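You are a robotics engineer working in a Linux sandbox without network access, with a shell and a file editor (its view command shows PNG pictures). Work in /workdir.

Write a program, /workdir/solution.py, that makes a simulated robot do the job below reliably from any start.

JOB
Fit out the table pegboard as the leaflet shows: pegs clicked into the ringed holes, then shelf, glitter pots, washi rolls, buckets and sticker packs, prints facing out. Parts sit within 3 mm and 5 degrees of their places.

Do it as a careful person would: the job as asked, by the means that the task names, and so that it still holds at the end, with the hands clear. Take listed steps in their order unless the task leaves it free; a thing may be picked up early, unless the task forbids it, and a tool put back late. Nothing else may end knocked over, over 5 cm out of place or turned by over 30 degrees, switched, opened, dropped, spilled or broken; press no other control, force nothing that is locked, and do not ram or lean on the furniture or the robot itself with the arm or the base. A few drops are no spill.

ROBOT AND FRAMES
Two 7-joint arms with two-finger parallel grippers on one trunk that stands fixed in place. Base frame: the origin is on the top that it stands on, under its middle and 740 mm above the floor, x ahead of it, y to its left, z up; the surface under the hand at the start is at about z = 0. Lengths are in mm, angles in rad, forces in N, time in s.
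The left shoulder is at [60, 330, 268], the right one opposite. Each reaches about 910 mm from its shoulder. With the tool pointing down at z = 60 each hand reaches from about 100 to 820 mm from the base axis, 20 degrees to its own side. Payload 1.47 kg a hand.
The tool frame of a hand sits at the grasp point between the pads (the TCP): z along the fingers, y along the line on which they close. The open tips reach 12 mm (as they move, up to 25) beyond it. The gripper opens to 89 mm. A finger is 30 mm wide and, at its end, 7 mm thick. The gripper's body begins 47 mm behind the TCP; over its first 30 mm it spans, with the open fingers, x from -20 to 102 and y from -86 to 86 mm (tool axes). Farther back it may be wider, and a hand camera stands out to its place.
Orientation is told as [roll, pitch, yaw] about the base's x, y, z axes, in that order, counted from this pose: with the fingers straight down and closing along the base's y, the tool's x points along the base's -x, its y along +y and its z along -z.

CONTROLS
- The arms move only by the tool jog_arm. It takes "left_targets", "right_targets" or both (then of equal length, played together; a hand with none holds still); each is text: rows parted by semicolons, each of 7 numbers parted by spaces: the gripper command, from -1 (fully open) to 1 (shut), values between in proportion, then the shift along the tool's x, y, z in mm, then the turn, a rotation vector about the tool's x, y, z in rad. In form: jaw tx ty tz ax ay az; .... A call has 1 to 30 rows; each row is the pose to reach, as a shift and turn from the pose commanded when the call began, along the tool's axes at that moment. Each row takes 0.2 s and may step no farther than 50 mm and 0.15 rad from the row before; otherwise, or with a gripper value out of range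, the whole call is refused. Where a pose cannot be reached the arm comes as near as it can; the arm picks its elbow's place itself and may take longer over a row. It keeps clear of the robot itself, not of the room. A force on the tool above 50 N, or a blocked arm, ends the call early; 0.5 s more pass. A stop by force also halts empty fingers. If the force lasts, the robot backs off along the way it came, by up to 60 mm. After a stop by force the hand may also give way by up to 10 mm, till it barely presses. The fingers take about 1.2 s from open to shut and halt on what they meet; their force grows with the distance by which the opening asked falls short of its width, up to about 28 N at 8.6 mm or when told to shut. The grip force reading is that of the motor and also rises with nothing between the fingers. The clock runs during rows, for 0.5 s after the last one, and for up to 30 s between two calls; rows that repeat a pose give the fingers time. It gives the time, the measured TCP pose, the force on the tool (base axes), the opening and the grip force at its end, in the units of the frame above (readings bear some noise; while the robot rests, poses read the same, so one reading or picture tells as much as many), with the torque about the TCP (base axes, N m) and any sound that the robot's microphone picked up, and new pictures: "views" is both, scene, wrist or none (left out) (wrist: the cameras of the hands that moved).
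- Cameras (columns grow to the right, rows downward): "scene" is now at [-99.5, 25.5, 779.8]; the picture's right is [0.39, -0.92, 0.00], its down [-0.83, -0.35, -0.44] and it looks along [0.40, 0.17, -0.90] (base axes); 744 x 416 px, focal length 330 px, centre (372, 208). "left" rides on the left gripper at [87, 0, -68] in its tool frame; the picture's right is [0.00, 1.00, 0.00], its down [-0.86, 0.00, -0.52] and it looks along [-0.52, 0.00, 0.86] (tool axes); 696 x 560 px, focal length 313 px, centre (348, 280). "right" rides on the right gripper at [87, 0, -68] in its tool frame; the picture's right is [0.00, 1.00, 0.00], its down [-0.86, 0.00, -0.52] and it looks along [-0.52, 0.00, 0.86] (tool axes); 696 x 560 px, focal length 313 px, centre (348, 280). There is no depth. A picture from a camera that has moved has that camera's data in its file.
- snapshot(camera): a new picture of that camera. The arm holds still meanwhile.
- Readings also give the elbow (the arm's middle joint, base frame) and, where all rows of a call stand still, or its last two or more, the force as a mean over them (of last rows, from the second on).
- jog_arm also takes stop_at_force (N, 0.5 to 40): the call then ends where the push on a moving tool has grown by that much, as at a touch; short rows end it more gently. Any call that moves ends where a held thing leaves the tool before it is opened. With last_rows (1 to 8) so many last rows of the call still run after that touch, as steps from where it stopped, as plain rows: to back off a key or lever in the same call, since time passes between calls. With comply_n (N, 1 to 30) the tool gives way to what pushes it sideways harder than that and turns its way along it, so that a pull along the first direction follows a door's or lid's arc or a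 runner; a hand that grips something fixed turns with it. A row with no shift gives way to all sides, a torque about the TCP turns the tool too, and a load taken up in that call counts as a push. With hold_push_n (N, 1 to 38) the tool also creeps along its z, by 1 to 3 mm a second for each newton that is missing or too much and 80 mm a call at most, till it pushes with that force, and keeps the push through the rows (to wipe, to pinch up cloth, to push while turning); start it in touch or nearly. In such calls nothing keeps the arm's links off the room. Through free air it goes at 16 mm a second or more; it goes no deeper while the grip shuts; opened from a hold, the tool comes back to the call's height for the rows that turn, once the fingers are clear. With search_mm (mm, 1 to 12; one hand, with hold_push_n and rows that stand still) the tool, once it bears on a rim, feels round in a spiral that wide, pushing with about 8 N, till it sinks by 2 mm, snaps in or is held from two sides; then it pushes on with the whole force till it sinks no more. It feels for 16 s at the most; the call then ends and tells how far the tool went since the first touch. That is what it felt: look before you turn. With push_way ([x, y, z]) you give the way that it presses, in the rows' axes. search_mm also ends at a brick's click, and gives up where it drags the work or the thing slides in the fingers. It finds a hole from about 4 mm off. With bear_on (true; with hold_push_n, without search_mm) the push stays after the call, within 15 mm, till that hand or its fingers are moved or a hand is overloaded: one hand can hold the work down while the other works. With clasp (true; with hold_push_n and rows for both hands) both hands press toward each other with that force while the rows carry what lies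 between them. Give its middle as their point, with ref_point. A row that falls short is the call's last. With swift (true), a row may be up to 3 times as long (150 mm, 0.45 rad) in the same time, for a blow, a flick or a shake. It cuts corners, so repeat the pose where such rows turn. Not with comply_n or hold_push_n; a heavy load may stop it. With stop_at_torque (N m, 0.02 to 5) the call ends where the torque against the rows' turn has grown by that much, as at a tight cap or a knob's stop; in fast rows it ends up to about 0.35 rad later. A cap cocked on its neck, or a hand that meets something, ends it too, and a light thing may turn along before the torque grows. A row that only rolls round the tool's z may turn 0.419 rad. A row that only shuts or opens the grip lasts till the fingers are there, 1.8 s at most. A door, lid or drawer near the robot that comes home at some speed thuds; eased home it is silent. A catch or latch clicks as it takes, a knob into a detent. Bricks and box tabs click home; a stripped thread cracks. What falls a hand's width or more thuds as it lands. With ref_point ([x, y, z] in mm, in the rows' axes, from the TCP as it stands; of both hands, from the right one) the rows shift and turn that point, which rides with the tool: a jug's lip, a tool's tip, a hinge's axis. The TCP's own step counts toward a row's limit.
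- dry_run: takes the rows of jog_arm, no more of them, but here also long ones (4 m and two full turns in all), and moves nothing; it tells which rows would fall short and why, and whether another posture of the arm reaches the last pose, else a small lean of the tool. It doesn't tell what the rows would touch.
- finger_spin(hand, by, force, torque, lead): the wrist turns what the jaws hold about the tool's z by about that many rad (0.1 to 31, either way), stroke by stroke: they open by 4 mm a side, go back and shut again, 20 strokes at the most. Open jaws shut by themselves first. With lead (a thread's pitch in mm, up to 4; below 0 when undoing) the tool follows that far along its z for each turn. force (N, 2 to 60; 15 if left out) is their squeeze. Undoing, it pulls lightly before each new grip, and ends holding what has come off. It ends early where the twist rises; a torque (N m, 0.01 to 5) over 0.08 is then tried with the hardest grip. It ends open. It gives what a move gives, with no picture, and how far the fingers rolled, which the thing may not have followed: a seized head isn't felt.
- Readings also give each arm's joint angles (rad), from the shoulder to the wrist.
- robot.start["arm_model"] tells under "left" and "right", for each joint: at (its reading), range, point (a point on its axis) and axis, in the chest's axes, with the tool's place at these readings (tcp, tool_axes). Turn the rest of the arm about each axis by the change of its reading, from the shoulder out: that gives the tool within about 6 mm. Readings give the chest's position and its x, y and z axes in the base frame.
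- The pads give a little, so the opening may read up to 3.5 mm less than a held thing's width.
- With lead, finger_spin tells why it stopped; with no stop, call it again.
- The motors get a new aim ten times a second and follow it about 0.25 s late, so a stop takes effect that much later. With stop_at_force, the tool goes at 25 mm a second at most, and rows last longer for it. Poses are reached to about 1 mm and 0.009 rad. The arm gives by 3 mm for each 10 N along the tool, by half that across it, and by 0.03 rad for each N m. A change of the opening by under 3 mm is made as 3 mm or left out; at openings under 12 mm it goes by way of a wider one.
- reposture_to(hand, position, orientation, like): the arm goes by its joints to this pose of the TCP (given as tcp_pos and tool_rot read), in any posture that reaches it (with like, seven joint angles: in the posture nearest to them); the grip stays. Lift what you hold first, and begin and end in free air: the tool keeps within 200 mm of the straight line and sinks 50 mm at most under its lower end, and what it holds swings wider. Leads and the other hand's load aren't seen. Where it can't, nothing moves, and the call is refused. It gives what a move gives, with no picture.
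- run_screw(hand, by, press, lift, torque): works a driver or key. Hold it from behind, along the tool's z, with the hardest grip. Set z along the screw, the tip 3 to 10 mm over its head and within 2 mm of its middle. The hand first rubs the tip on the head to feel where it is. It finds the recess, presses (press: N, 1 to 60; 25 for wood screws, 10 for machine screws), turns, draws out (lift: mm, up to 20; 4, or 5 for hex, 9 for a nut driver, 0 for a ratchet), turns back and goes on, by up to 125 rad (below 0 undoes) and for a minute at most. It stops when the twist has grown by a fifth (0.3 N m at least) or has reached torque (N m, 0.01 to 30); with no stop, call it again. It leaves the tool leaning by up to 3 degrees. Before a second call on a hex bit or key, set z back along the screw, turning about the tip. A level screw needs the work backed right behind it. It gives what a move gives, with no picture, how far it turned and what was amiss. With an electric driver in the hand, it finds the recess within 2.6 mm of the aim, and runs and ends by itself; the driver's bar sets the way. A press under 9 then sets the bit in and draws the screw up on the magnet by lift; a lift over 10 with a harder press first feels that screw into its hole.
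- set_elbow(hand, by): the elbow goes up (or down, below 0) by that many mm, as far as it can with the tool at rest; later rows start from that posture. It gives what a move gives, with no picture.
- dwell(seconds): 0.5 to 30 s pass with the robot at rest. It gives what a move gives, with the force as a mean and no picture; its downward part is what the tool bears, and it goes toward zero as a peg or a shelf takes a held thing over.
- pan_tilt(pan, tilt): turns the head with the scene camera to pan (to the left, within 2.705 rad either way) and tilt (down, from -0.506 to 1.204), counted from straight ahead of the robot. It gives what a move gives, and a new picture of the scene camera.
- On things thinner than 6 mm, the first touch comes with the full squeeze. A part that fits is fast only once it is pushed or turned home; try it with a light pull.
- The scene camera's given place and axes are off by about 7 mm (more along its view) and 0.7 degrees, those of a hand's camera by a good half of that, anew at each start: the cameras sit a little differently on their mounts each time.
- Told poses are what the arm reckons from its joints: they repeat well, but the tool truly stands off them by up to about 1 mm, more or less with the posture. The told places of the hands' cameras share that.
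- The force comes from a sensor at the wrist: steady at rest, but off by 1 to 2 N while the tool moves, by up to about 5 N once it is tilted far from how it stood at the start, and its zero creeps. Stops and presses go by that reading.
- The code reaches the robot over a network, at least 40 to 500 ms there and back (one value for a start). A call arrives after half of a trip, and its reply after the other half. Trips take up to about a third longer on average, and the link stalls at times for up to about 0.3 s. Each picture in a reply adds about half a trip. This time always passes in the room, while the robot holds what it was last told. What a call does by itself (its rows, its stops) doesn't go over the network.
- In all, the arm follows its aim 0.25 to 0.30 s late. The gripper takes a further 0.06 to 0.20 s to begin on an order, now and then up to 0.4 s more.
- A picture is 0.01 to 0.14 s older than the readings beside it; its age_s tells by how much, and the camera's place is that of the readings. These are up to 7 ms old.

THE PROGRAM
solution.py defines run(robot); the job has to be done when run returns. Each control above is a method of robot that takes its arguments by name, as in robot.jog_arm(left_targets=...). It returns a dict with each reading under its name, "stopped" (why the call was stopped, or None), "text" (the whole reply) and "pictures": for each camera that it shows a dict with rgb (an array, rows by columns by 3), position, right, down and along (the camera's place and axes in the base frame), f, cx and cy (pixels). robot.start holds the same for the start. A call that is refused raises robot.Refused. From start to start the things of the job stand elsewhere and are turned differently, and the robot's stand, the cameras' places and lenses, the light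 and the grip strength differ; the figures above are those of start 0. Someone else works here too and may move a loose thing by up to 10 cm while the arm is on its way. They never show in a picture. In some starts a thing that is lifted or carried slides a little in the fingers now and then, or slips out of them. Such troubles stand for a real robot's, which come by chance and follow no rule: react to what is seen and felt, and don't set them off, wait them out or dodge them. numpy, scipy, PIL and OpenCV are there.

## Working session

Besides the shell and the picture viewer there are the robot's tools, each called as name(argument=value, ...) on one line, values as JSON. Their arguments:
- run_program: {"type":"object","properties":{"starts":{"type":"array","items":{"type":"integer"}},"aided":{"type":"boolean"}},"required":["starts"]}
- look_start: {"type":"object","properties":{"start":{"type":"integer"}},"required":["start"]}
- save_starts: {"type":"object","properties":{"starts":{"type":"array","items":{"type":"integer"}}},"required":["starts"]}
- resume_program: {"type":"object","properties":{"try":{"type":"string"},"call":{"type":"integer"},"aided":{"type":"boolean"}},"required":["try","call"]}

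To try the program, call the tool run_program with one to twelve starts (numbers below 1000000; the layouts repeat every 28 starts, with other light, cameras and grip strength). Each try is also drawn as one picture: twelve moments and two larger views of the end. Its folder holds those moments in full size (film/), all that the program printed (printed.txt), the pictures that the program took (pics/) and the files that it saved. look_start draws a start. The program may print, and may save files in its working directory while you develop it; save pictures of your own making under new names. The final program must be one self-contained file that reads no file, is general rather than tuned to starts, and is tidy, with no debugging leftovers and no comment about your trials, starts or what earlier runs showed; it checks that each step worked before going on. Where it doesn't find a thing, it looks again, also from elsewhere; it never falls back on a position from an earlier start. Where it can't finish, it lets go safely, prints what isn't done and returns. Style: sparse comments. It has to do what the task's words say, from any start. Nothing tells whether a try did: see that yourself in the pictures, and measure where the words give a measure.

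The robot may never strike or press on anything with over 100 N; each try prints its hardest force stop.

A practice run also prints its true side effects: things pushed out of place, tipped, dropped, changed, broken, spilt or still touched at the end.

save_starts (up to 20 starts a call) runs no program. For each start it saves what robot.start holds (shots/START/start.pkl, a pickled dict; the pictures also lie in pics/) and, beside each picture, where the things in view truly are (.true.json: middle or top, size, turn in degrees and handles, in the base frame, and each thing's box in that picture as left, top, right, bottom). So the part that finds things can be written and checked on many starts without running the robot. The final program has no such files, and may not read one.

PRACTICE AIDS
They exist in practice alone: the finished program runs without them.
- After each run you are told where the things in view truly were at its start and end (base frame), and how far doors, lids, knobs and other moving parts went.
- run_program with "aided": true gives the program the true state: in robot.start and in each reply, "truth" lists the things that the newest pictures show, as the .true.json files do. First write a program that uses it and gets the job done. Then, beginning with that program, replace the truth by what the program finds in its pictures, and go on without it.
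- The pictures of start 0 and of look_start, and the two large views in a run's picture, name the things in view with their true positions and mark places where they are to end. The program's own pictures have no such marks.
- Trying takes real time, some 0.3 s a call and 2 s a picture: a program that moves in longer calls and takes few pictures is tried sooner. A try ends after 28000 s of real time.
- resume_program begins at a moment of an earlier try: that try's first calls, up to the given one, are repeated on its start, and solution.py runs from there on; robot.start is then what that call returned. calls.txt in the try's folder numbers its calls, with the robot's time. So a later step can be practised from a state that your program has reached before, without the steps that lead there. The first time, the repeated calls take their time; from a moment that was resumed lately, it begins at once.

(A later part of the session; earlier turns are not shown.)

```bash
cd /workdir && cat parts/10_geom.py parts/20_arm.py parts/30_rig.py
```

```text
"""Fits out the table pegboard: pegs, shelf, glitter pots, washi rolls, buckets and sticker packs."""
import copy
import itertools
import warnings
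from collections import namedtuple
from functools import partial

import cv2
import numpy as np
from scipy.optimize import least_squares
from scipy.spatial.transform import Rotation

HANDS = ("left", "right")
OTHER = {"left": "right", "right": "left"}
SIDE = {"left": 1.0, "right": -1.0}
X, Y, Z = np.eye(3)
DEG = np.pi / 180
norm = np.linalg.norm


class Trouble(Exception):
    """A step did not work; it may be tried again."""


class Refusal(Trouble):
    pass


# ---------------------------------------------------------------- poses (4 x 4, mm)

def unit(v):
    return np.asarray(v, float) / (norm(v, axis=-1, keepdims=True) + 1e-12)


def heading(angle):
    return np.array([np.cos(angle), np.sin(angle), 0.0])


def shift(v):
    T = np.eye(4)
    T[:3, 3] = v
    return T


def turn(rotvec):
    T = np.eye(4)
    T[:3, :3] = cv2.Rodrigues(np.array(rotvec, float))[0]
    return T


def frame(origin, z, x):
    z = unit(z)
    x = unit(x - z * np.dot(x, z))
    T = shift(origin)
    T[:3, :3] = np.stack([x, np.cross(z, x), z], 1)
    return T


def inv(T):
    out = np.eye(4)
    out[:3, :3] = T[:3, :3].T
    out[:3, 3] = -T[:3, :3].T @ T[:3, 3]
    return out


def apply(T, points):
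    return np.asarray(points, float) @ np.swapaxes(T[..., :3, :3], -1, -2) + (T[..., None, :3, 3] if T.ndim > 2 else T[:3, 3])


def rotvec_of(T):
    return Rotation.from_matrix(T[..., :3, :3]).as_rotvec()


def angle_between(a, b):
    return float(np.arccos(np.clip(np.dot(unit(a), unit(b)), -1, 1)))


def gap(A, B):
    return float(norm(A[:3, 3] - B[:3, 3])), float(norm(rotvec_of(inv(A) @ B)))


def blend(A, B, s):
    T = A @ turn(rotvec_of(inv(A) @ B) * s)
    T[:3, 3] = A[:3, 3] * (1 - s) + B[:3, 3] * s
    return T


def line(poses, step=12.0, twist=0.08):
    out = [poses[0]]
    for A, B in zip(poses, poses[1:]):
        d, a = gap(A, B)
        n = max(1, int(np.ceil(max(d / step, a / twist))))
        out += [blend(A, B, (i + 1) / n) for i in range(n)]
    return np.array(out)


def wrap(angle, period=2 * np.pi):
    return (angle + period / 2) % period - period / 2


# ---------------------------------------------------------------- arm model

SHOULDER = {h: np.array([60.0, 330.0 * SIDE[h], 268.0]) for h in HANDS}
JOINT_SIGN = {"left": np.array([-1.0, 1, -1, 1, -1, 1, -1]), "right": np.ones(7)}
JOINT_LOW = np.array([-3.054, -2.024, -3.054, -0.052, -3.054, -1.0, -3.054])
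JOINT_HIGH = np.array([3.054, 2.059, 3.054, 2.96, 3.054, 3.106, 3.054])
UPPER_ARM, FOREARM, WRIST = np.array([[52.5, 0, 293.0], [-77.5, 0, 342.5], [-76.0, 0, 246.8]])
FLANGE = np.diag([-1.0, -1.0, 1.0])
FULL_OPEN = 89.0

UPPER_BALLS = np.array([[0, 0, 90, 62], [0, 0, 170, 60], [20, 0, 235, 66], [52.5, 0, 293, 82]], float)
KEEP_OUT = np.array([[52.5 * f, 0, 293 * f, 124] for f in np.linspace(0, 1, 6)])
FORE_BALLS = np.array([[-55, 0, 65, 64], [-77.5, 0, 135, 54], [-77.5, 0, 190, 54], [-77.5, 0, 245, 62],
                       [-77.5, 0, 295, 68], [-77.5, 0, 342.5, 70]], float)
WRIST_BALLS = np.array([[-38, 0, 0, 52], [-76, 0, 0, 52], [-76, 0, 45, 52], [-76, 0, 80, 48]], float)


def about(axis, angle):
    angle = np.asarray(angle, float)
    i, j = (axis + 1) % 3, (axis + 2) % 3
    R = np.zeros(angle.shape + (3, 3))
    R[..., axis, axis] = 1
    R[..., i, i] = R[..., j, j] = np.cos(angle)
    R[..., j, i] = np.sin(angle)
    R[..., i, j] = -np.sin(angle)
    return R


def links(hand, q):
    """Frames of the upper arm, forearm, wrist and tool."""
    q = np.asarray(q, float) * JOINT_SIGN[hand]
    F = np.zeros((4,) + q.shape[:-1] + (4, 4))
    F[..., 3, 3] = 1
    R, P = F[..., :3, :3], F[..., :3, 3]
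    R[0] = about(2, q[..., 0]) @ about(1, q[..., 1]) @ about(2, q[..., 2])
    R[1] = R[0] @ about(1, q[..., 3])
    R[2] = R[1] @ about(2, q[..., 4]) @ about(1, q[..., 5])
    R[3] = R[2] @ about(2, q[..., 6]) @ FLANGE
    P[0] = SHOULDER[hand]
    for i, link in enumerate((UPPER_ARM, FOREARM, WRIST)):
        P[i + 1] = P[i] + R[i] @ link
    return F


def jacobian(hand, Q):
    F = links(hand, Q)
    R, P = F[..., :3, :3], F[..., :3, 3]
    second = about(2, Q[:, 0] * JOINT_SIGN[hand][0])[:, :, 1]
    axes = np.stack([second * 0 + Z, second, R[0, :, :, 2], R[0, :, :, 1], R[1, :, :, 2], R[2, :, :, 1], R[2, :, :, 2]], 1)
    axes = axes * JOINT_SIGN[hand][:, None]
    lever = P[3][:, None] - np.swapaxes(P[[0, 0, 0, 1, 2, 2, 3]], 0, 1)
    return np.swapaxes(np.concatenate([np.cross(axes, lever) / 1000, axes], 2), 1, 2), F[3]


def nimbleness(hand, Q):
    """Zero for a posture in which there is a way that the tool can't move."""
    J = jacobian(hand, Q)[0]
    return np.sqrt(np.maximum(np.linalg.eigvalsh(J @ np.swapaxes(J, 1, 2))[:, 0], 0))


def unlike(hand, a, b):
    """About the angle by which two postures differ; joints that stand in line may make up for each other."""
    return norm((links(hand, a) - links(hand, b))[:3, ..., :3, :3], axis=(-1, -2)).max(0) / np.sqrt(2)


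def joint_room(Q):
    return np.minimum(Q - JOINT_LOW, JOINT_HIGH - Q).min(-1)


def postures(hand, T, count=60):
    """Joint angles that reach T, sampled over the last joint."""
    q7 = np.linspace(JOINT_LOW[6], JOINT_HIGH[6], count)
    R6 = T[:3, :3] @ FLANGE @ about(2, -q7)
    reach = T[:3, 3] - R6 @ WRIST - SHOULDER[hand]
    a, b = norm(UPPER_ARM), norm(FOREARM)
    bend = ((reach ** 2).sum(1) - a * a - b * b) / (2 * a * b)
    q4 = np.arccos(np.clip(bend, -1, 1)) + np.arcsin(UPPER_ARM[0] / a) - np.arcsin(FOREARM[0] / b)
    in4 = about(1, -q4) @ UPPER_ARM + FOREARM
    in6 = np.einsum("nji,nj->ni", R6, reach)
    sine = -in6[:, 1] / in4[:, 0]
    ok = (abs(bend) < 0.96) & (abs(sine) < 1)
    q7, R6, q4, in4, in6, sine = (v[ok] for v in (q7, R6, q4, in4, in6, sine))
    found = []
    for q5 in (np.arcsin(sine), wrap(np.pi - np.arcsin(sine))):
        q6 = wrap(np.arctan2(in4[:, 0] * np.cos(q5), in4[:, 2]) - np.arctan2(in6[:, 0], in6[:, 2]))
        R = R6 @ about(1, -q6) @ about(2, -q5) @ about(1, -q4)
        for s in (1, -1):
            found.append(np.stack([np.arctan2(s * R[:, 1, 2], s * R[:, 0, 2]), s * np.arccos(np.clip(R[:, 2, 2], -1, 1)),
                                   np.arctan2(s * R[:, 2, 1], -s * R[:, 2, 0]), q4, q5, q6, q7], 1))
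    Q = np.vstack(found) * JOINT_SIGN[hand]
    return Q[joint_room(Q) > 0.1]


def follow(hand, Q, path):
    """Postures along a tool path when the joints move least, from each of Q, and how far each gets."""
    Q, track, good = np.array(Q, float), [], []
    least = np.minimum(joint_room(Q) - 0.01, 0.06)
    for goal in path:
        ok = True
        for _ in range(2):
            J, T = jacobian(hand, Q)
            error = np.hstack([(goal[:3, 3] - T[:, :3, 3]) / 1000, rotvec_of(goal[:3, :3] @ np.swapaxes(T[:, :3, :3], 1, 2))])
            Jt = np.swapaxes(J, 1, 2)
            step = (Jt @ np.linalg.solve(J @ Jt + 1e-6 * np.eye(6), error[..., None]))[..., 0]
            Q = Q + np.clip(step, -0.5, 0.5)
            ok = ok & (abs(step).max(1) < 0.4)
        good.append(ok & (joint_room(Q) > least) & (norm(error[:, :3], axis=1) < 0.004) & (Q[:, 3] > 0.6))
        track.append(Q)
    return np.stack(track, 1), np.logical_and.accumulate(np.stack(good, 1), 1)


def fingertip(opening):
    return np.interp(opening, [40, 58, 75, 89], [25, 22, 17.5, 12])


def hand_balls(opening):
    """The gripper as balls (x, y, z, radius) in the tool frame."""
    tip, half = fingertip(opening), opening / 2
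    knuckle = np.array([np.interp(opening, [0, 22, 58, 89], v) for v in ([43, 53, 67, 78], [-45, -50, -57, -67])])
    pivot = np.array([half + 9, tip - 45])
    balls = []
    for s in (1, -1):
        balls += [(x, s * (half + 3.5), tip - d, 3.5) for x in (-12, -6, 0, 6, 12) for d in (3, 9)]
        balls += [(x, s * (half + 6.5), tip - d, 6.5) for x in (-9, 0, 9) for d in (17, 26, 35)]
        for f in (0, 0.35, 0.7, 1):
            y, z = pivot + (knuckle - pivot) * f
            balls += [(x, s * y, z, 9) for x in (-6, 6)]
        balls += [(x, s * y, -56, 10) for x in (-12, 7, 25) for y in (14, 42)]
        balls += [(6, s * 24, -78, 31), (2, s * 17, -110, 38), (0, s * 13, -140, 39)]
        balls += [(-50, s * 7, z, 14) for z in (-89, -108)]
    balls += [(92, 0, -78, 21), (70, 0, -92, 9), (55, 0, -102, 9)]
    return np.array(balls, float)


def placed(T, balls):
    centres = apply(T, balls[:, :3])
    return np.concatenate([centres, np.broadcast_to(balls[:, 3:], centres.shape[:-1] + (1,))], -1)


def arm_balls(F):
    return [placed(T, balls) for T, balls in zip(F, (UPPER_BALLS, FORE_BALLS, WRIST_BALLS))]


def ball_gap(a, b):
    return (norm(a[..., :, None, :3] - b[..., None, :, :3], axis=-1) - a[..., :, None, 3] - b[..., None, :, 3]).min((-1, -2))


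def box(T, size):
    return T, np.array(size, float) / 2, False


def drum(T, diameter, height):
    return T, np.array([diameter, diameter, height], float) / 2, True


def clearance(balls, solids):
    """Least distance from a set of balls (or each of several sets) to boxes and drums."""
    least = np.full(balls.shape[:-2], 200.0)
    low, high = (balls[..., :3] - balls[..., 3:]).reshape(-1, 3).min(0), (balls[..., :3] + balls[..., 3:]).reshape(-1, 3).max(0)
    for T, half, is_round in solids:
        extent = abs(T[:3, :3]) @ half + 60
        if (T[:3, 3] - extent > high).any() or (T[:3, 3] + extent < low).any():
            continue
        local = (balls[..., :3] - T[:3, 3]) @ T[:3, :3]
        a, b, c = local[..., 0], local[..., 1], abs(local[..., 2]) - half[2]
        if is_round:
            a = b = np.sqrt(a * a + b * b) - half[0]
            outside = np.maximum(a, 0) ** 2 + np.maximum(c, 0) ** 2
        else:
            a, b = abs(a) - half[0], abs(b) - half[1]
            outside = np.maximum(a, 0) ** 2 + np.maximum(b, 0) ** 2 + np.maximum(c, 0) ** 2
        distance = np.sqrt(outside) + np.minimum(np.maximum(np.maximum(a, b), c), 0)
        least = np.minimum(least, (distance - balls[..., 3]).min(-1))
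    return least


def cast(origins, rays, solids, margin=0.0):
    """How far each ray goes before it meets one of the solids."""
    origins, rays = np.broadcast_arrays(origins, rays)
    depth = np.full(rays.shape[:-1], 1e4)
    for T, half, is_round in solids:
        start, way, half = (origins - T[:3, 3]) @ T[:3, :3], rays @ T[:3, :3] + 1e-7, half + margin
        middle, span = -start / way, half / abs(way)
        if is_round:
            flat = (way[..., :2] ** 2).sum(-1, keepdims=True)
            middle[..., :2] = -(start * way)[..., :2].sum(-1, keepdims=True) / flat
            inside = half[0] ** 2 - ((start + way * middle)[..., :2] ** 2).sum(-1, keepdims=True)
            span[..., :2] = np.sqrt(np.maximum(inside, 0) / flat)
        near, far = np.maximum((middle - span).max(-1), 0), (middle + span).min(-1)
        depth = np.where(near < far, np.minimum(depth, near), depth)
    return depth


# ---------------------------------------------------------------- moving

LEVEL_TOOL = np.diag([-1.0, 1.0, -1.0])
COLUMN = {h: drum(shift(SHOULDER[h] * (1, 1, 0) + 165 * Z), 128, 330) for h in HANDS}
TRUNK = [drum(shift(150 * Z), 96, 300), box(shift((-85, 0, 530)), (230, 90, 660))]
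TABLE = box(shift(-100 * Z), (4000, 4000, 200))
CLUTTER = box(shift(-50 * Z), (4000, 4000, 200))
PARK = {h: np.array([1.3 * SIDE[h], -0.15, 0, 1.55, 0, 1.7, 0]) * JOINT_SIGN[h] for h in HANDS}
JOINT_COST = np.array([1.0, 1.2, 0.9, 0.8, 0.6, 0.7, 0.35])
JOINT_SPREAD = np.array([1.0, 0.8, 1.0, 0.8, 1.2, 1.0, 1.2])
JOINT_RANGE = np.maximum(JOINT_LOW + 0.12, [-9, -9, -9, 0.75, -9, -9, -9]), JOINT_HIGH - 0.12
ROOM, STRIDE, TWIST = 20.0, 36.0, 0.12
NO_LOAD = np.zeros((0, 4))
HAND_BULK = np.array([[0, 0, -10, 25], [0, 0, -90, 55], [92, 0, -78, 30], [0, 0, -170, 60], [0, 0, -247, 70]], float)
Move = namedtuple("Move", "cost hand index path first last")


class Rig:
    """The robot together with a model of the room; plans and makes moves that keep clear."""

    def __init__(self, robot):
        self.robot = robot
        self.now = robot.start
        self.solids = {"floors": [TABLE]}
        self.asked = dict.fromkeys(HANDS, FULL_OPEN)
        self.load = dict.fromkeys(HANDS, NO_LOAD)
        self.over_table = None
        self.random = np.random.default_rng(0)
        self.clicks = 0

    def call(self, control, **arguments):
        try:
            reply = getattr(self.robot, control)(**arguments)
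        except self.robot.Refused as refusal:
            raise Refusal(f"{control} was refused: {refusal}") from None
        self.now = {**self.now, **reply}
        self.clicks += "heard: snap" in reply.get("text", "")
        return reply

    def tool(self, hand):
        T = shift(self.now[hand + "_tcp_pos"])
        T[:3, :3] = Rotation.from_euler("xyz", self.now[hand + "_tool_rot"]).as_matrix() @ LEVEL_TOOL
        return T

    def joints(self, hand):
        return np.array(self.now[hand + "_joint angles"])

    def opening(self, hand):
        return self.now[hand + "_opening"]

    def force(self, hand):
        return np.array(self.now[hand + "_contact_force"])

    def room(self, ignore=()):
        return [solid for name, group in self.solids.items() if name not in ignore for solid in group]

    def tool_balls(self, hand):
        return np.vstack([hand_balls(self.opening(hand)), self.load[hand]])

    def body(self, hand, q=None, balls=None):
        F = links(hand, self.joints(hand) if q is None else q)
        return np.vstack(arm_balls(F) + [placed(F[3], self.tool_balls(hand) if balls is None else balls)])

    def barred(self, hand, q=None, balls=None):
        """The room that an arm denies the other: the controller keeps a wide berth of the upper arm."""
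        q = self.joints(hand) if q is None else q
        return np.vstack([self.body(hand, q, balls), placed(links(hand, q)[0], KEEP_OUT)])

    def hand_room(self, poses, balls, ignore=()):
        """Clearance of the hand at each pose; it may come close to what things stand on."""
        balls = placed(np.asarray(poses), balls)
        room = clearance(balls, self.room((*ignore, "floors")) + TRUNK + list(COLUMN.values()))
        return np.where(clearance(balls, self.solids["floors"]) > 0.4, room, -1)

    def arm_room(self, hand, Q, balls, other=None):
        """Clearance of the links from the room, and of the whole arm from the rest of the robot and from singular postures."""
        F = links(hand, Q)
        upper, fore, wrist = arm_balls(F)
        tool = placed(F[3], balls)
        lower = np.concatenate([fore[..., 2:, :], wrist], -2)
        whole = np.concatenate([upper[..., 1:, :], fore, wrist], -2)
        least = np.minimum(clearance(whole, self.room() + TRUNK + [COLUMN[OTHER[hand]]]), clearance(fore, [CLUTTER]))
        least = np.minimum(least, np.minimum(clearance(lower, [COLUMN[hand]]) + 12, (nimbleness(hand, Q) - 0.03) * 600))
        least = np.minimum(least, ball_gap(np.concatenate([wrist, tool[..., ::2, :]], -2), upper) + 5)
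        least = np.minimum(least, ball_gap(tool[..., ::2, :], fore[..., :4, :]) + 10)
        other = self.barred(OTHER[hand]) if other is None else other
        mine = np.concatenate([whole, tool], -2)
        flat = mine.reshape(-1, 4)
        near = ((other[:, :3] > flat[:, :3].min(0) - 240) & (other[:, :3] < flat[:, :3].max(0) + 240)).all(1)
        if near.any():
            least = np.minimum(least, ball_gap(mine, other[near]) - 5)
        return least

    @staticmethod
    def strain(hand, Q, near):
        """How awkward each posture is, and how far from the posture near."""
        nimble, elbow = nimbleness(hand, Q), links(hand, Q)[1][:, 2, 3]
        return (0.35 * abs(Q - near) @ JOINT_COST + 6 * np.maximum(0.45 - joint_room(Q), 0) + 30 * np.maximum(0.08 - nimble, 0)
                + np.maximum(480 - elbow, 0) / 120 + 0.6 * np.maximum(abs(Q[:, [0, 2, 4]]) - 1.7, 0).sum(1))

    def posture(self, hand, path, balls, near, other=None):
        """(cost, first posture, last posture) of the best way for the arm to take the tool along a path."""
        path = line(path, 30, 0.12)
        Q = postures(hand, path[-1])
        if not len(Q):
            return None
        cost = self.strain(hand, Q, near)
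        order = np.argsort(cost)[:40]
        room = self.arm_room(hand, Q[order], balls, other)
        order, room = order[room > 5], room[room > 5]
        if not len(order):
            return None
        cost = cost[order] + np.maximum(30 - room, 0) / 20
        best = np.argsort(cost)[:8]
        tracks, ok = follow(hand, Q[order[best]], path[::-1])
        for track, c in zip(tracks[ok[:, -1]], cost[best][ok[:, -1]]):
            if self.arm_room(hand, track, balls, other).min() > 5:
                return c + 6 * max(0.3 - joint_room(track).min(), 0), track[-1], track[0]
        return None

    def rate(self, hand, paths, balls, margin, ignore=(), near=None, costs=0.0, other=None):
        """For each tool path what its tightness costs, and a guess of its whole cost; infinite where it won't do."""
        near = self.joints(hand) if near is None else near
        reach = norm(paths[..., :3, 3] - 247 * paths[..., :3, 2] - SHOULDER[hand], axis=-1)
        index = np.flatnonzero(((reach < 730) & (reach > 140)).all(1))
        tight, guess = np.full((2, len(paths)), np.inf)
        if len(index):
            room = self.hand_room(paths[index], balls, ignore).min(1)
            if other is not None:
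                room[ball_gap(placed(paths[index, 0], HAND_BULK), other) < 0] = -1
            tight[index] = np.where(room > margin, np.maximum(margin + 11 - room, 0) / 6 + np.maximum(3 - room, 0), np.inf)
        tight += costs
        for n in np.argsort(tight + np.maximum(reach.max(1) - 520, 0) / 100)[:min(70, np.isfinite(tight).sum())]:
            Q = postures(hand, paths[n, len(paths[n]) // 2], 30)
            if len(Q):
                guess[n] = tight[n] + self.strain(hand, Q, near).min()
        return tight, guess

    def choose(self, hand, paths, balls, margin, ignore=(), near=None, costs=0.0, other=None, tries=5):
        """The best of several tool paths: clear of the room and easy on the arm."""
        paths, near = np.asarray(paths), self.joints(hand) if near is None else near
        other = self.barred(OTHER[hand]) if other is None else other
        tight, guess = self.rate(hand, paths, balls, margin, ignore, near, costs, other)
        best, failures = None, 0
        for n in np.argsort(guess)[:np.isfinite(guess).sum()]:
            if failures > tries or best and guess[n] > best.cost - 0.15:
                break
            found = self.hand_room(line(paths[n]), balls, ignore).min() > margin and self.posture(hand, paths[n], balls, near, other)
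            if not found:
                failures += 1
            elif best is None or tight[n] + found[0] < best.cost:
                best = Move(tight[n] + found[0], hand, n, paths[n], *found[1:])
        return best

    def can_follow(self, hand, path, balls=None):
        track, ok = follow(hand, self.joints(hand)[None], line([self.tool(hand)] + list(path), 20))
        return bool(ok[0, -1]) and self.arm_room(hand, track[0], self.tool_balls(hand) if balls is None else balls).min() > 0

    def route(self, hand, goal):
        """A way to the posture goal; a load is carried low and over the table, if it can be."""
        for leeway in (0, 90, 1000) if len(self.load[hand]) else (1000,):
            way = self.connect(hand, goal, leeway)
            if way is not None:
                return way
        raise Trouble("no clear way for the arm")

    def connect(self, hand, goal, leeway):
        """A short clear way through joint space, in small steps: two trees grow from its ends till they meet."""
        start, balls, other = self.joints(hand), self.tool_balls(hand), self.barred(OTHER[hand])
        solids = self.room() + TRUNK + list(COLUMN.values())
        ends = links(hand, np.array([start, goal]))[3]
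        corners = np.vstack([ends[:, :3, 3] - 25, ends[:, :3, 3] + (25, 25, 70), self.over_table])

        def room(Q):
            T = links(hand, Q)[3]
            least = np.minimum(clearance(placed(T, balls), solids), self.arm_room(hand, Q, balls, other) + 10)
            inside = (T[:, :3, 3] > corners.min(0) - leeway) & (T[:, :3, 3] < corners.max(0) + leeway)
            return np.where(inside.all(1), least, -50)

        at_ends = np.minimum(room(np.array([start, goal])), ROOM) - 2

        def reach(a, b):
            """The last clear posture on the line from a to b."""
            Q = np.linspace(a, b, int(abs(a - b) @ JOINT_COST / 0.05) + 2)
            need = np.minimum(ROOM, np.minimum(at_ends[0] + 25 * abs(Q - start) @ JOINT_COST, at_ends[1] + 25 * abs(Q - goal) @ JOINT_COST))
            for first in range(1, len(Q), 16):
                clear = room(Q[first:first + 16]) >= need[first:first + 16]
                if not clear.all():
                    return Q[max(first + np.argmin(clear) - 3, 0)]
            return b

        def grow(tree, target):
            branch = tree[np.argmin(norm((np.array([branch[-1] for branch in tree]) - target) * JOINT_COST, axis=1))]
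            tree.append(branch + [reach(branch[-1], target)])
            return tree[-1][-1]

        trees = [[[start]], [[goal]]]
        for tree, T in zip(trees, ends):
            for way in (Z, -T[:3, 2], Z - X, -X):
                track, ok = follow(hand, tree[0], [shift(unit(way) * d) @ T for d in range(25, 175, 25)])
                for q in track[ok][1::2]:
                    grow(tree, q)
        for n in range(400 if leeway > 100 else 200):
            target = start + (goal - start) * self.random.random() + self.random.normal(0, min(0.2 + n / 60, 1.1), 7) * JOINT_SPREAD
            node = grow(trees[n % 2], np.clip(target, *JOINT_RANGE)) if n else start
            if grow(trees[1 - n % 2], node) is node:
                break
        else:
            return None
        way = (trees[0][-1] if n else [start]) + trees[1][-1][::-1]
        for _ in range(40 * (len(way) > 2)):
            marks = np.r_[0, np.cumsum(norm(np.diff(way, axis=0) * JOINT_COST, axis=1))]
            cut = np.sort(np.clip(self.random.uniform(-0.2, 1.2, 2), 0, 1)) * marks[-1]
            a, b = np.array([np.interp(cut, marks, joint) for joint in np.transpose(way)]).T
            if norm((a - b) * JOINT_COST) < cut[1] - cut[0] - 0.05 and reach(a, b) is b:
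                way = [q for q, m in zip(way, marks) if m < cut[0]] + [a, b] + [q for q, m in zip(way, marks) if m > cut[1]]
        return np.vstack([self.steps(hand, a, b) for a, b in zip(way, way[1:]) if abs(a - b).max() > 1e-6] or [goal[None]])

    @staticmethod
    def steps(hand, a, b):
        T = links(hand, np.linspace(a, b, 13))[3]
        distance, angle = np.max([gap(A, B) for A, B in zip(T, T[1:])], 0) * 12
        return np.linspace(a, b, int(max(distance / STRIDE, angle / TWIST, abs(a - b).max() / 0.16)) + 2)[1:]

    def swing_elbow(self, hand, q):
        T = links(hand, q)[3]
        with warnings.catch_warnings():
            warnings.simplefilter("ignore")
            orientation = Rotation.from_matrix(T[:3, :3] @ LEVEL_TOOL).as_euler("xyz")
        self.call("reposture_to", hand=hand, position=T[:3, 3].tolist(), orientation=orientation.tolist(), like=q.tolist())

    def travel(self, hand, goal, end=None):
        """To the posture goal. The tool goes by rows; where the elbow strays from the plan it is set right."""
        balls, way, troubles = self.tool_balls(hand), self.route(hand, goal), 0
        while len(way):
            path = links(hand, way)[3]
            track, ok = (v[0] for v in follow(hand, self.joints(hand)[None], path))
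            stray = unlike(hand, track, way)
            ok &= (stray < 0.55) & (self.arm_room(hand, track, balls) > np.minimum(self.arm_room(hand, way, balls) - 4, 8))
            count = len(way) if ok.all() else int(np.argmin(ok))
            arrives = count == len(way) and stray[-1] < 0.25
            if count and not arrives:
                space = clearance(placed(path[:count], balls), self.room())
                count = int(np.argmax(np.minimum(space, 90) + 200 * stray[:count])) + 1
            if count == len(way) and end is not None:
                path[-1] = end
            if count:
                self.jog(hand, path[:count], step=STRIDE + 5, rest=2 * arrives)
                self.expect(hand, path[count - 1])
            if arrives:
                break
            try:
                self.swing_elbow(hand, way[max(count - 1, 0)])
                self.expect(hand, path[max(count - 1, 0)])
                astray = unlike(hand, self.joints(hand), way[max(count - 1, 0)]) > 0.3
            except Refusal:
                astray = True
            troubles += astray
            if troubles > 3:
                raise Trouble(f"the {hand} arm does not take the posture")
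            way = self.route(hand, goal) if astray else way[max(count, 1):]

    def expect(self, hand, T):
        if not self.now["stopped"] and 4 < gap(self.tool(hand), T)[0] < 20:
            self.jog(hand, [T], step=15, rest=1)
        distance, angle = gap(self.tool(hand), T)
        if self.now["stopped"] or distance > 6 or angle > 0.06:
            raise Trouble(f"the {hand} arm did not get through ({self.now['stopped']})")

    def parked(self, hand):
        return unlike(hand, self.joints(hand), PARK[hand]) < 0.35

    def park(self, hand):
        if not self.parked(hand):
            self.travel(hand, np.r_[PARK[hand][:6], np.clip(self.joints(hand)[6], -2.2, 2.2)])

    def make_way(self, hand):
        """Parks the other arm, and this one first if it blocks that."""
        try:
            self.park(OTHER[hand])
        except Trouble:
            self.park(hand)
            self.park(OTHER[hand])

    def jog(self, hand, path=(), opening=None, step=25.0, rest=0, **options):
        """Take the tool along straight lines through the poses of path, then rest for some rows."""
        if opening is not None:
            self.asked[hand] = float(np.clip(opening, 0, FULL_OPEN))
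        jaw = 1 - 2 * self.asked[hand] / FULL_OPEN
        base = self.tool(hand)
        poses = list(line([base] + list(path), step, TWIST + 0.02)[1:])
        if poses and step > 20:
            poses.insert(-1, blend(([base] + poses)[-2], poses[-1], 0.75))
        poses += (poses[-1:] or [base]) * max(rest, 0 if poses else 1)
        while poses:
            part, poses = [inv(base) @ T for T in poses[:30]], poses[30:]
            rows = ";".join(" ".join(f"{v:.4f}" for v in (jaw, *T[:3, 3], *rotvec_of(T))) for T in part)
            self.call("jog_arm", **{hand + "_targets": rows}, **options)
            base = base @ part[-1]
            if self.now["stopped"] or gap(self.tool(hand), base)[0] > 20:
                break
        return self.now["stopped"]

    def come_to_rest(self):
        for _ in range(4):
            before = [self.tool(hand) for hand in HANDS]
            self.call("dwell", seconds=0.5)
            if all(d < 0.25 and a < 0.0025 for d, a in map(gap, before, map(self.tool, HANDS))):
                break
```

```bash
cd /workdir && cat parts/40_shapes.py parts/45_kinds.py
```

```text
# ---------------------------------------------------------------- shapes

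def ring_of(count):
    angles = (np.arange(count) + 0.5) * 2 * np.pi / count
    return np.stack([np.cos(angles), np.sin(angles), 0 * angles], 1)


def columns(*parts):
    parts = [np.atleast_2d(np.array(p, float)) for p in parts]
    return np.hstack([np.broadcast_to(p, (max(map(len, parts)), p.shape[1])) for p in parts])


def rim(centre, radius, count, face=Z, wall=True):
    """Edge samples (point, tangent, the normals on either side) of a level circle."""
    out = ring_of(count)
    return columns(centre + radius * out, np.cross(Z, out), face, out if wall else face)


def edge(a, b, one, other, count):
    a, b = np.array(a, float), np.array(b, float)
    return columns(a + (b - a) * ((np.arange(count) + 0.5) / count)[:, None], unit(b - a), one, other)


def cuboid(size, centre=(0, 0, 0), spacing=8.0):
    half, axes, rows = np.array(size, float) / 2, np.eye(3), []
    for i, s, t in itertools.product(range(3), (1, -1), (1, -1)):
        one, other = s * axes[i - 1], t * axes[i - 2]
        middle = centre + (one + other) * half
        rows.append(edge(middle - axes[i] * half, middle + axes[i] * half, one, other, int(size[i] / spacing + 0.5)))
    return np.vstack(rows)


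def tube(centre, heights, radii):
    """Flank samples (point on the axis, axis, radius, slope) of an upright cylinder or cone."""
    heights, radii = np.array(heights, float), np.broadcast_to(radii, len(heights))
    slope = (radii[-1] - radii[0]) / (heights[-1] - heights[0])
    return columns(centre + heights[:, None] * Z, Z, radii[:, None], slope)


def wall(height, radius, count):
    return columns(height * Z + radius * ring_of(count), ring_of(count))


def moved(T, rows):
    rows = rows.reshape(len(rows), -1, 3) @ T[:3, :3].T
    rows[:, 0] += T[:3, 3]
    return rows.reshape(len(rows), -1)


class Shape:
    """How a kind of thing looks and how much room it takes, in its own frame."""

    def __init__(self, edges, patches, solids=(), tubes=(), rests=(), spacing=6.0, sure=0.5):
        self.edges = np.vstack(edges)
        self.rests, self.spacing, self.sure = rests, spacing, sure
        self.tubes = np.vstack([np.zeros((0, 8)), *tubes])
        self.patches = patches
        self.solids = list(solids)

    def outline(self, eyes):
        """Points and tangents of the outline as seen from each eye, and which of them face it."""
        eyes = eyes[:, None]
        point, tangent, one, other = np.split(self.edges, 4, 1)
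        sight = unit(eyes - point)
        facing = [np.maximum((sight * one).sum(2), (sight * other).sum(2)) > 0.08]
        points, tangents = [np.broadcast_to(point, sight.shape)], [np.broadcast_to(tangent, sight.shape)]
        centre, axis, radius, slope = np.split(self.tubes, [3, 6, 7], 1)
        along = ((eyes - centre) * axis).sum(2, keepdims=True)
        across = eyes - centre - along * axis
        cosine = (radius + slope * along) / (norm(across, axis=2, keepdims=True) + 1e-9)
        for s in (1, -1):
            out = cosine * unit(across) + s * np.sqrt(np.clip(1 - cosine ** 2, 0, 1)) * np.cross(axis, unit(across))
            points.append(centre + radius * out)
            tangents.append(axis + slope * out)
            facing.append(abs(cosine[..., 0]) < 0.8)
        return np.concatenate(points, 1), np.concatenate(tangents, 1), np.concatenate(facing, 1)

    def at(self, pose):
        return [(pose @ T, half, is_round) for T, half, is_round in self.solids]

    def balls(self):
        rows = []
        for T, half, is_round in self.solids:
            radius = np.clip(half.min(), 5, 15)
            inner = np.maximum(half - radius, 0)
            grid = np.array(list(itertools.product(*(np.linspace(-h, h, int(np.ceil(h / radius)) + 1) for h in inner))))
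            if is_round:
                grid[:, :2] *= np.minimum(1, inner[0] / (norm(grid[:, :2], axis=1, keepdims=True) + 1e-9))
            rows.append(columns(apply(T, grid), radius * 1.2))
        return np.vstack(rows)


# The board's frame sits on its face at the middle hole of the lowest row: x into it, y left, z up.
PITCH, LOWEST_ROW = 70.0, 100.0
RINGED = [(0, 0), (1, 0), (2, 0), (4, 1), (6, 1), (0, 2), (2, 2), (4, 3), (6, 3)]
OUT_OF_BOARD = frame((0, 0, 0), -X, Z)


def hole(column, row):
    return np.array([0.0, (3 - column) * PITCH, row * PITCH])


def board_shape():
    edges, patches = [], {"teal": [], "dark": [], "yellow": [], "white": []}
    for place in itertools.product(range(7), range(4)):
        T = shift(hole(*place)) @ OUT_OF_BOARD
        edges.append(moved(T, rim(0 * Z, 11.2 if place in RINGED else 6.15, 12, wall=False)))
        if place in RINGED:
            patches["teal"].append(moved(T, columns(8.7 * ring_of(4), Z)))
        else:
            patches["dark"].append(moved(T, columns(0 * Z, Z)))
        patches["yellow" if place[1] % 2 else "white"].append(moved(T, columns(26 * ring_of(4), Z)))
    solids = [box(shift((150, 0, 100.5)), (303, 526, 311))]
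    for y in (251, -251):
        solids += [box(shift((54, y, -78)), (112, 18, 46)), box(shift((3, y, -95)), (174, 35, 12))]
    return Shape(edges, {name: np.vstack(rows) for name, rows in patches.items()}, solids)


HOLES = np.array([hole(*place) for place in itertools.product(range(7), range(4))])
BOARD = board_shape()
BOARD_AFAR = Shape([BOARD.edges], {"dark": columns(HOLES, -X),
                                   "yellow": BOARD.patches["yellow"], "white": BOARD.patches["white"],
                                   **{f"{name} end {s}": columns([(0, s * y, z) for y in ys for z in (55, 85, 195, 225)], -X)
                                      for name, ys in (("yellow", (190, 230)), ("other", (256,))) for s in (1, -1)}})
OVER_TABLE = [(-400, -400, -100), (-60, 400, 130)]
BACK_WALL = box(shift((460, 0, 400)), (600, 4000, 2000))
LEAFLET = box(shift((-72, -525, -100)) @ turn(Y * 30 * DEG) @ shift((100, 0, 165)), (204, 470, 350))
CLOTHES = box(shift((-330, -900, -100)), (520, 860, 110))



Grasp = namedtuple("Grasp", "pose width gape cost")
MAKESHIFT = 5.0
DOWN = frame((0, 0, 0), -Z, X)
UPRIGHT, ON_SIDE, OVER = np.eye(4), turn(Y * np.pi / 2), turn(X * np.pi)


def spins(count):
    return np.array([turn(Z * 2 * np.pi * k / count) for k in range(count)])


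ROUND = np.vstack([spins(24), OVER @ spins(24)])


def grasps(points, tilts, bite, width, gape, cost=0.0, turns=(0, 180), axes=np.eye(4)):
    """The tool comes down the z of axes, tilted about the line on which it closes; its tips pass each point by bite."""
    return [Grasp(shift(p) @ axes @ turn(Z * a * DEG) @ turn(Y * t * DEG) @ DOWN @ shift((bite - fingertip(width)) * Z), width, gape, cost)
            for p, t, a in itertools.product(points, tilts, turns)]


def pinches(points, depths, width, gape, cost=0.0, turns=(0, 180), axes=np.eye(4), tilts=(0, 22, 42, 60)):
    """Makeshift grasps, tilted with the camera up: the lowest corners of the fingers pass each point by a depth, the greater the better."""
    return [Grasp(shift(p) @ axes @ turn(Z * a * DEG) @ shift(-depth * Z) @ turn(-Y * t * DEG) @ DOWN @ shift((15 * np.sign(t), 0, -fingertip(width))),
                  width, gape, MAKESHIFT + cost + abs(t) / 40 + norm(p) / 50 + 1.5 * n)
            for p, t, a, (n, depth) in itertools.product(points, tilts, turns, enumerate(depths))]


def both(*values):
    return [s * v for v in values for s in ((1, -1) if v else (1,))]


def resting(height, pose=np.eye(4), yaws=1, period=360):
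    return [turn(Z * k * period / yaws * DEG) @ shift(height * Z) @ pose for k in range(yaws)]


class Kind(Shape):
    """A shape that can be handled: its grasps, its like poses, the ways it can rest and its way onto the board."""

    def __init__(self, edges, patches, solids, tubes=(), rests=(), spacing=6.0, sure=0.6, stands=None, lean=np.eye(4), **handling):
        super().__init__(edges, patches, solids, tubes, rests, spacing, sure)
        self.stands, self.lean = stands or rests, lean
        self.load = self.balls()
        self.grasps, self.pinches, self.twins = handling["grasps"], handling["pinches"], handling["twins"]
        self.falls, self.entry, self.lift = handling["falls"], handling["entry"], handling["lift"]

    def squared(self, pose):
        """A round thing that lies is given the spin at which its grasps come straight down."""
        return frame(pose[:3, 3], pose[:3, 2], -Z) if self.twins is ROUND and abs(pose[2, 2]) < 0.8 else pose

    def aligned(self, pose, to):
        """Of the poses in which the thing looks the same, the one that is turned least from to."""
        pose = max(pose @ self.twins, key=lambda T: np.trace(T[:3, :3].T @ to[:3, :3]))
        return frame(pose[:3, 3], pose[:3, 2], to[:3, 0]) if self.twins is ROUND else pose


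def points_on(xs, ys, zs, normal):
    return columns(np.array(list(itertools.product(xs, ys, zs)), float), normal)


def rectangle(length, width, height, count):
    corners = [(a * length / 2, b * width / 2, height) for a, b in ((1, 1), (-1, 1), (-1, -1), (1, -1))]
    return np.vstack([edge(corners[i - 1], corners[i], Z, Z, count) for i in range(4)])


def handle(count):
    angles = np.linspace(0.1, np.pi - 0.1, count)
    centres = np.stack([27.5 * np.cos(angles), 0 * angles, 4.7 + 41 * np.sin(angles)], 1)
    return columns(centres, unit(np.stack([-27.5 * np.sin(angles), 0 * angles, 41 * np.cos(angles)], 1)), 1.1, 0)


def tray(edges, wood, insert):
    border = [(x, y) for x in both(1) for y in both(0, 0.4, 0.8)] + [(x, y) for y in both(1) for x in both(0, 0.4, 0.8)]
    inner, outer = (columns([(*np.where(np.abs(p) == 1, TRAY_INSIDE + d, TRAY_INSIDE) * p, z) for p in border], Z) for d, z in ((-9, 6), (14, 0)))
    rims = [box(shift((x, 0, 6)), (5, 260, 13.5)) for x in both(137.5)] + [box(shift((0, y, 6)), (280, 5, 13.5)) for y in both(127.5)]
    return Shape([rectangle(*TRAY_INSIDE * 2, 12.5, 16), rectangle(279, 259, 12.5, 8), *edges], {"dim": inner, "light": outer, "wood": wood},
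                 rims + [insert], rests=resting(0, yaws=48), spacing=16, sure=0.6)


TRAY_FLOOR, BLOCK_TOP, TRAY_INSIDE = 6.0, 24.0, np.array([135.5, 125.5])
BLOCK, RACK = shift((60, 45, 0)), shift((95, 0, TRAY_FLOOR)) @ turn(Z * np.pi / 2)
SOCKETS = [BLOCK @ shift((x, y, 48.5)) for x in (-45, 0, 45) for y in (-45, 0, 45)]
PEG_TRAY = tray([moved(BLOCK, rectangle(120, 120, BLOCK_TOP, 14))], moved(BLOCK, points_on(both(22, 55), both(22, 55), [BLOCK_TOP], Z)),
                box(BLOCK @ shift(15 * Z), (120, 120, 19)))
RACK_TRAY = tray([moved(RACK @ shift(y * Y), rectangle(200, 8.5, 16, 10)[np.r_[10:20, 30:40]]) for y in both(7.75)],
                 moved(RACK, points_on(np.linspace(-94, 94, 11), both(7.75), [16], Z)), box(RACK @ shift(8 * Z), (200, 25, 17)))

PEG = Kind(
    [rim(s * 42.3 * Z, 5.5, 14, s * Z) for s in (1, -1)],
    {"own": np.vstack([wall(h, 6, 6) for h in (-36, -18, 0, 18, 36)])},
    [drum(np.eye(4), 12, 85)], [tube(0 * Z, np.linspace(-38, 38, 12), 6)],
    grasps=[g for tilts, cost in (([25], 0), ([12, 35], 0.3), ([-15, -25], 1.0)) for g in grasps([22.5 * Z], tilts, 17, 12, 28, cost, [0])]
    + grasps([12 * Z], [-66], -1.5, 12, 28, 3, [0]) + grasps([12 * Z], [-78], 1.5, 12, 28, 3, [0]),
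    pinches=pinches([z * Z for z in both(0, 18, 34)] + [46 * Z], (4, 0.5), 12, 20, 0, [0], ON_SIDE)
    + pinches([0 * Z], (4,), 85, 89, 3, both(90), ON_SIDE, (0, 22, -22, 42)) + grasps([30 * Z], [0], 10, 12, 28, MAKESHIFT, [0]),
    twins=ROUND, rests=[], spacing=5, sure=0.6, falls=[ON_SIDE] * 9 + [UPRIGHT],
    stands=resting(6, ON_SIDE, 4, 180), entry=[(-52, 0, 0)], lift=95)
PRESSES = [g for tilt in (0, *both(12, 22)) for g in grasps([42.5 * Z], [tilt], 0, 0, 0, abs(tilt) / 15, [0])]

POT = Kind(
    [rim(s * 22 * Z, 15, 22, s * Z) for s in (1, -1)],
    {"own": np.vstack([columns(s * 22 * Z + 9 * ring_of(5), s * Z) for s in (1, -1)] + [wall(h, 15, 8) for h in (-11, 11)]),
     "other": np.vstack([columns(36 * ring_of(8), s * Z) for s in (1, -1)])},
    [drum(np.eye(4), 30, 44)], [tube(0 * Z, np.linspace(-18, 18, 7), 15)],
    grasps=grasps([9 * Z], both(35), 10, 30, 43, 0, [0]) + grasps([9 * Z], both(22, 50), 10, 30, 43, 0.3, [0])
    + grasps([8 * Z], both(62), 6, 30, 43, 2, [0]),
    pinches=pinches([z * Z for z in both(0, 14)], (8, 1), 30, 40, 0, [0], ON_SIDE) + pinches([14 * Z], (6, 0), 30, 40, 0, [0], tilts=(0,))
    + pinches([y * Y for y in both(0, 12)], (6, -5), 44, 55, 0.5, [90], ON_SIDE, (0,)),
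    twins=ROUND, rests=resting(22), stands=resting(22) + resting(15, ON_SIDE, 4, 180), falls=[ON_SIDE, ON_SIDE, UPRIGHT],
    entry=[(-25, 0, 40), (0, 0, 12)], lift=60)

ROLL = Kind(
    [rim(s * 7.5 * Z, r, n, s * Z, r > 20) for s in (1, -1) for r, n in ((22, 24), (16.8, 16), (14.5, 16))],
    {"own": np.vstack([columns(s * 7.5 * Z + 19.3 * ring_of(10), s * Z) for s in (1, -1)] + [wall(0, 22, 10)]),
     "core": np.vstack([columns(s * 7.5 * Z + 15.7 * ring_of(12), s * Z) for s in (1, -1)]),
     "other": np.vstack([columns(34 * ring_of(8), s * Z) for s in (1, -1)])},
    [drum(np.eye(4), 44, 15)], [tube(0 * Z, (-3, 3), 22)],
    grasps=[g for tilts, bite, cost in (([0], 4.5, 0), (both(12), 3, 0.1), (both(24), 0.5, 0.8), ([-55], 8, 3))
            for g in grasps([0 * Z], tilts, bite, 44, 56, cost, [0])] + grasps([7 * X, -7 * X], [0], 4.5, 44, 56, 0.8, [0]),
    pinches=pinches([0 * Z], (5, -2), 44, 53, 0, [0]) + pinches([0 * Z], (7,), 44, 54, 0, [0], ON_SIDE, both(0, 22, 42))
    + pinches([0 * Z], (-6,), 15, 27, 0.5, [90], ON_SIDE, (0,)),
    twins=ROUND, rests=resting(7.5), spacing=3.5, falls=[ON_SIDE, UPRIGHT],
    entry=[(-54, 0, 8.5), (0, 0, 6)], lift=55)

BUCKET = Kind(
    [rim(10 * Z, 25.9, 28, wall=False), rim(-48 * Z, 21.4, 16, -Z)],
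    {"own": np.vstack([wall(h, r, 10) for h, r in ((-34, 22.5), (-21, 23.5), (5, 25.5))] + [columns(10 * Z + 25.4 * ring_of(10), Z)]),
     "dark": columns(10 * Z + 18 * ring_of(8), Z)},
    [drum(shift(-19 * Z), 51, 58), box(shift(29 * Z), (59, 5, 38))], [tube(0 * Z, np.linspace(-42, 2, 8), np.linspace(21.9, 25.3, 8)), handle(19)],
    grasps=[g for a in (0, *both(15, 30, 45, 67), 90) for t in both(*((45, 56, 68) if abs(a) < 50 else (68,)))
            for g in grasps([-(6 + 15 / np.sin(abs(t) * DEG)) * Z], [t], 11, 49.5, 70, abs(a) / 40 + abs(abs(t) - 56) / 40, [90 + a])],
    pinches=[g for a in range(0, 180, 20) for z, width in ((-8, 50), (-30, 46.5))
             for g in pinches([z * Z], (10,), width, 64, 0, (0, 180), turn(Z * a * DEG) @ ON_SIDE, (0, 25, 45))]
    + pinches([0 * Z], (8,), 51, 64, tilts=(0, 22)),
    twins=spins(2), rests=resting(48), spacing=4, sure=0.55,
    stands=resting(48, yaws=6, period=180) + resting(23.7, turn(Y * 86 * DEG) @ turn(Z * np.pi / 2), 6),
    falls=[turn(Y * a * DEG) @ turn(Z * b * DEG) for a in (0, 45, 85, 85) for b in range(0, 180, 30)],
    entry=[(-50, 0, 14), (0, 0, 12)], lift=60)
HANDLE = Shape([np.zeros((0, 12))], {}, tubes=[handle(41)])

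PACK = Kind(
    [cuboid((62, 4, 95), spacing=6)] + [moved(shift((0, s * 2, 33)) @ turn(-X * s * np.pi / 2), rim(0 * Z, 8.5, 12, wall=False)) for s in (1, -1)],
    {"own": np.vstack([points_on(both(16, 27), [2 * s], (42, 34, 26), s * Y) for s in (1, -1)]
                      + [points_on(both(28.5), [2 * s], (10, -10), s * Y) for s in (1, -1)]),
     "vivid": points_on((0, *both(18.6)), [-2], (2.6, -16), -Y), "own back": points_on((0, *both(18.6)), [2], (2.6, -16, -34.6), Y)},
    [box(np.eye(4), (62, 4, 95))],
    grasps=[g for tilts, bite, cost in (([0], 7, 0), (both(12), 5, 0.3), (both(22), 3, 0.8))
            for g in grasps([(x, 0, 39.5) for x in both(27)], tilts, bite, 4, 16, cost)],
    pinches=[g for s in (1, -1) for g in pinches([z * Z for z in both(0, 20, 38)], (7, 1.3), 62, 72, 0, both(90), turn(X * s * np.pi / 2))]
    + [g for p, axes in (((20, 0, 0), ON_SIDE), ((-20, 0, 0), inv(ON_SIDE)), ((0, 0, -36), OVER))
       for g in grasps([p], both(0, 25), 6, 4, 16, MAKESHIFT, axes=axes)],
    twins=spins(1), rests=[], sure=0.55, stands=[T for s in (1, -1) for T in resting(2, turn(X * s * np.pi / 2), 4)],
    falls=[turn(X * a * DEG) for a in both(90, 90, 90, 40)],
    lean=shift(41.5 * Z) @ turn(X * 12.5 * DEG) @ shift(-41.5 * Z), entry=[(-58, 0, 2.5), (0, 0, 2.5)], lift=45)

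SHELF = Kind(
    [cuboid((190, 54, 15), (0, 0, 4))] + [rim((x, 0, 11.5), 16, 20, wall=False) for x in (-60, 0, 60)],
    {"own": np.vstack([points_on(both(30, 86), (-19, 0, 19), [11.5], Z), points_on((-60, 0, 60), both(22), [11.5], Z),
                       points_on(both(0, 30, 60), (-19, 0, 19), [-3.5], -Z)] + [points_on(both(20, 55, 85), [27 * s], [4], s * Y) for s in (1, -1)]),
     "other": np.vstack([points_on(xs, ys, [4], s * Z) for xs, ys in ((both(0, 70), both(44)), (both(112), both(12))) for s in (1, -1)])},
    [box(shift(4 * Z), (190, 54, 15))] + [box(shift((x, 0, -7.5)), (10, 54, 8)) for x in both(83)],
    grasps=grasps([(x, 0, 4) for x in both(42)], [0, *both(18, 34)], 4.5, 54, 70)
    + grasps([(x, 0, 4) for x in both(42)], [0, *both(12)], 3, 54, 70, 2, axes=OVER)
    + [g._replace(cost=abs(t) / 50 + abs(x) / 60) for x in (0, *both(30)) for t in (0, *both(18, 36, 52))
       for g in grasps([(x, 16, 4)], [t], 11, 15, 34, axes=turn(-X * np.pi / 2))],
    pinches=[g for axes in (UPRIGHT, OVER) for g in pinches([(x, 0, 4) for x in both(0, 30, 60, 85)], (5, -2), 54, 65, 0, [0], axes, (0, 22, 42))],
    twins=spins(2), rests=resting(11.5, yaws=18, period=180), spacing=10, sure=0.67,
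    stands=resting(11.5, yaws=6, period=180) + resting(11.5, OVER, 4, 180) + resting(27, turn(X * np.pi / 2), 4, 180),
    falls=[UPRIGHT, UPRIGHT, OVER, turn(X * np.pi / 2)],
    entry=[(-60, 0, 18), (0, 0, 12)], lift=60)
```

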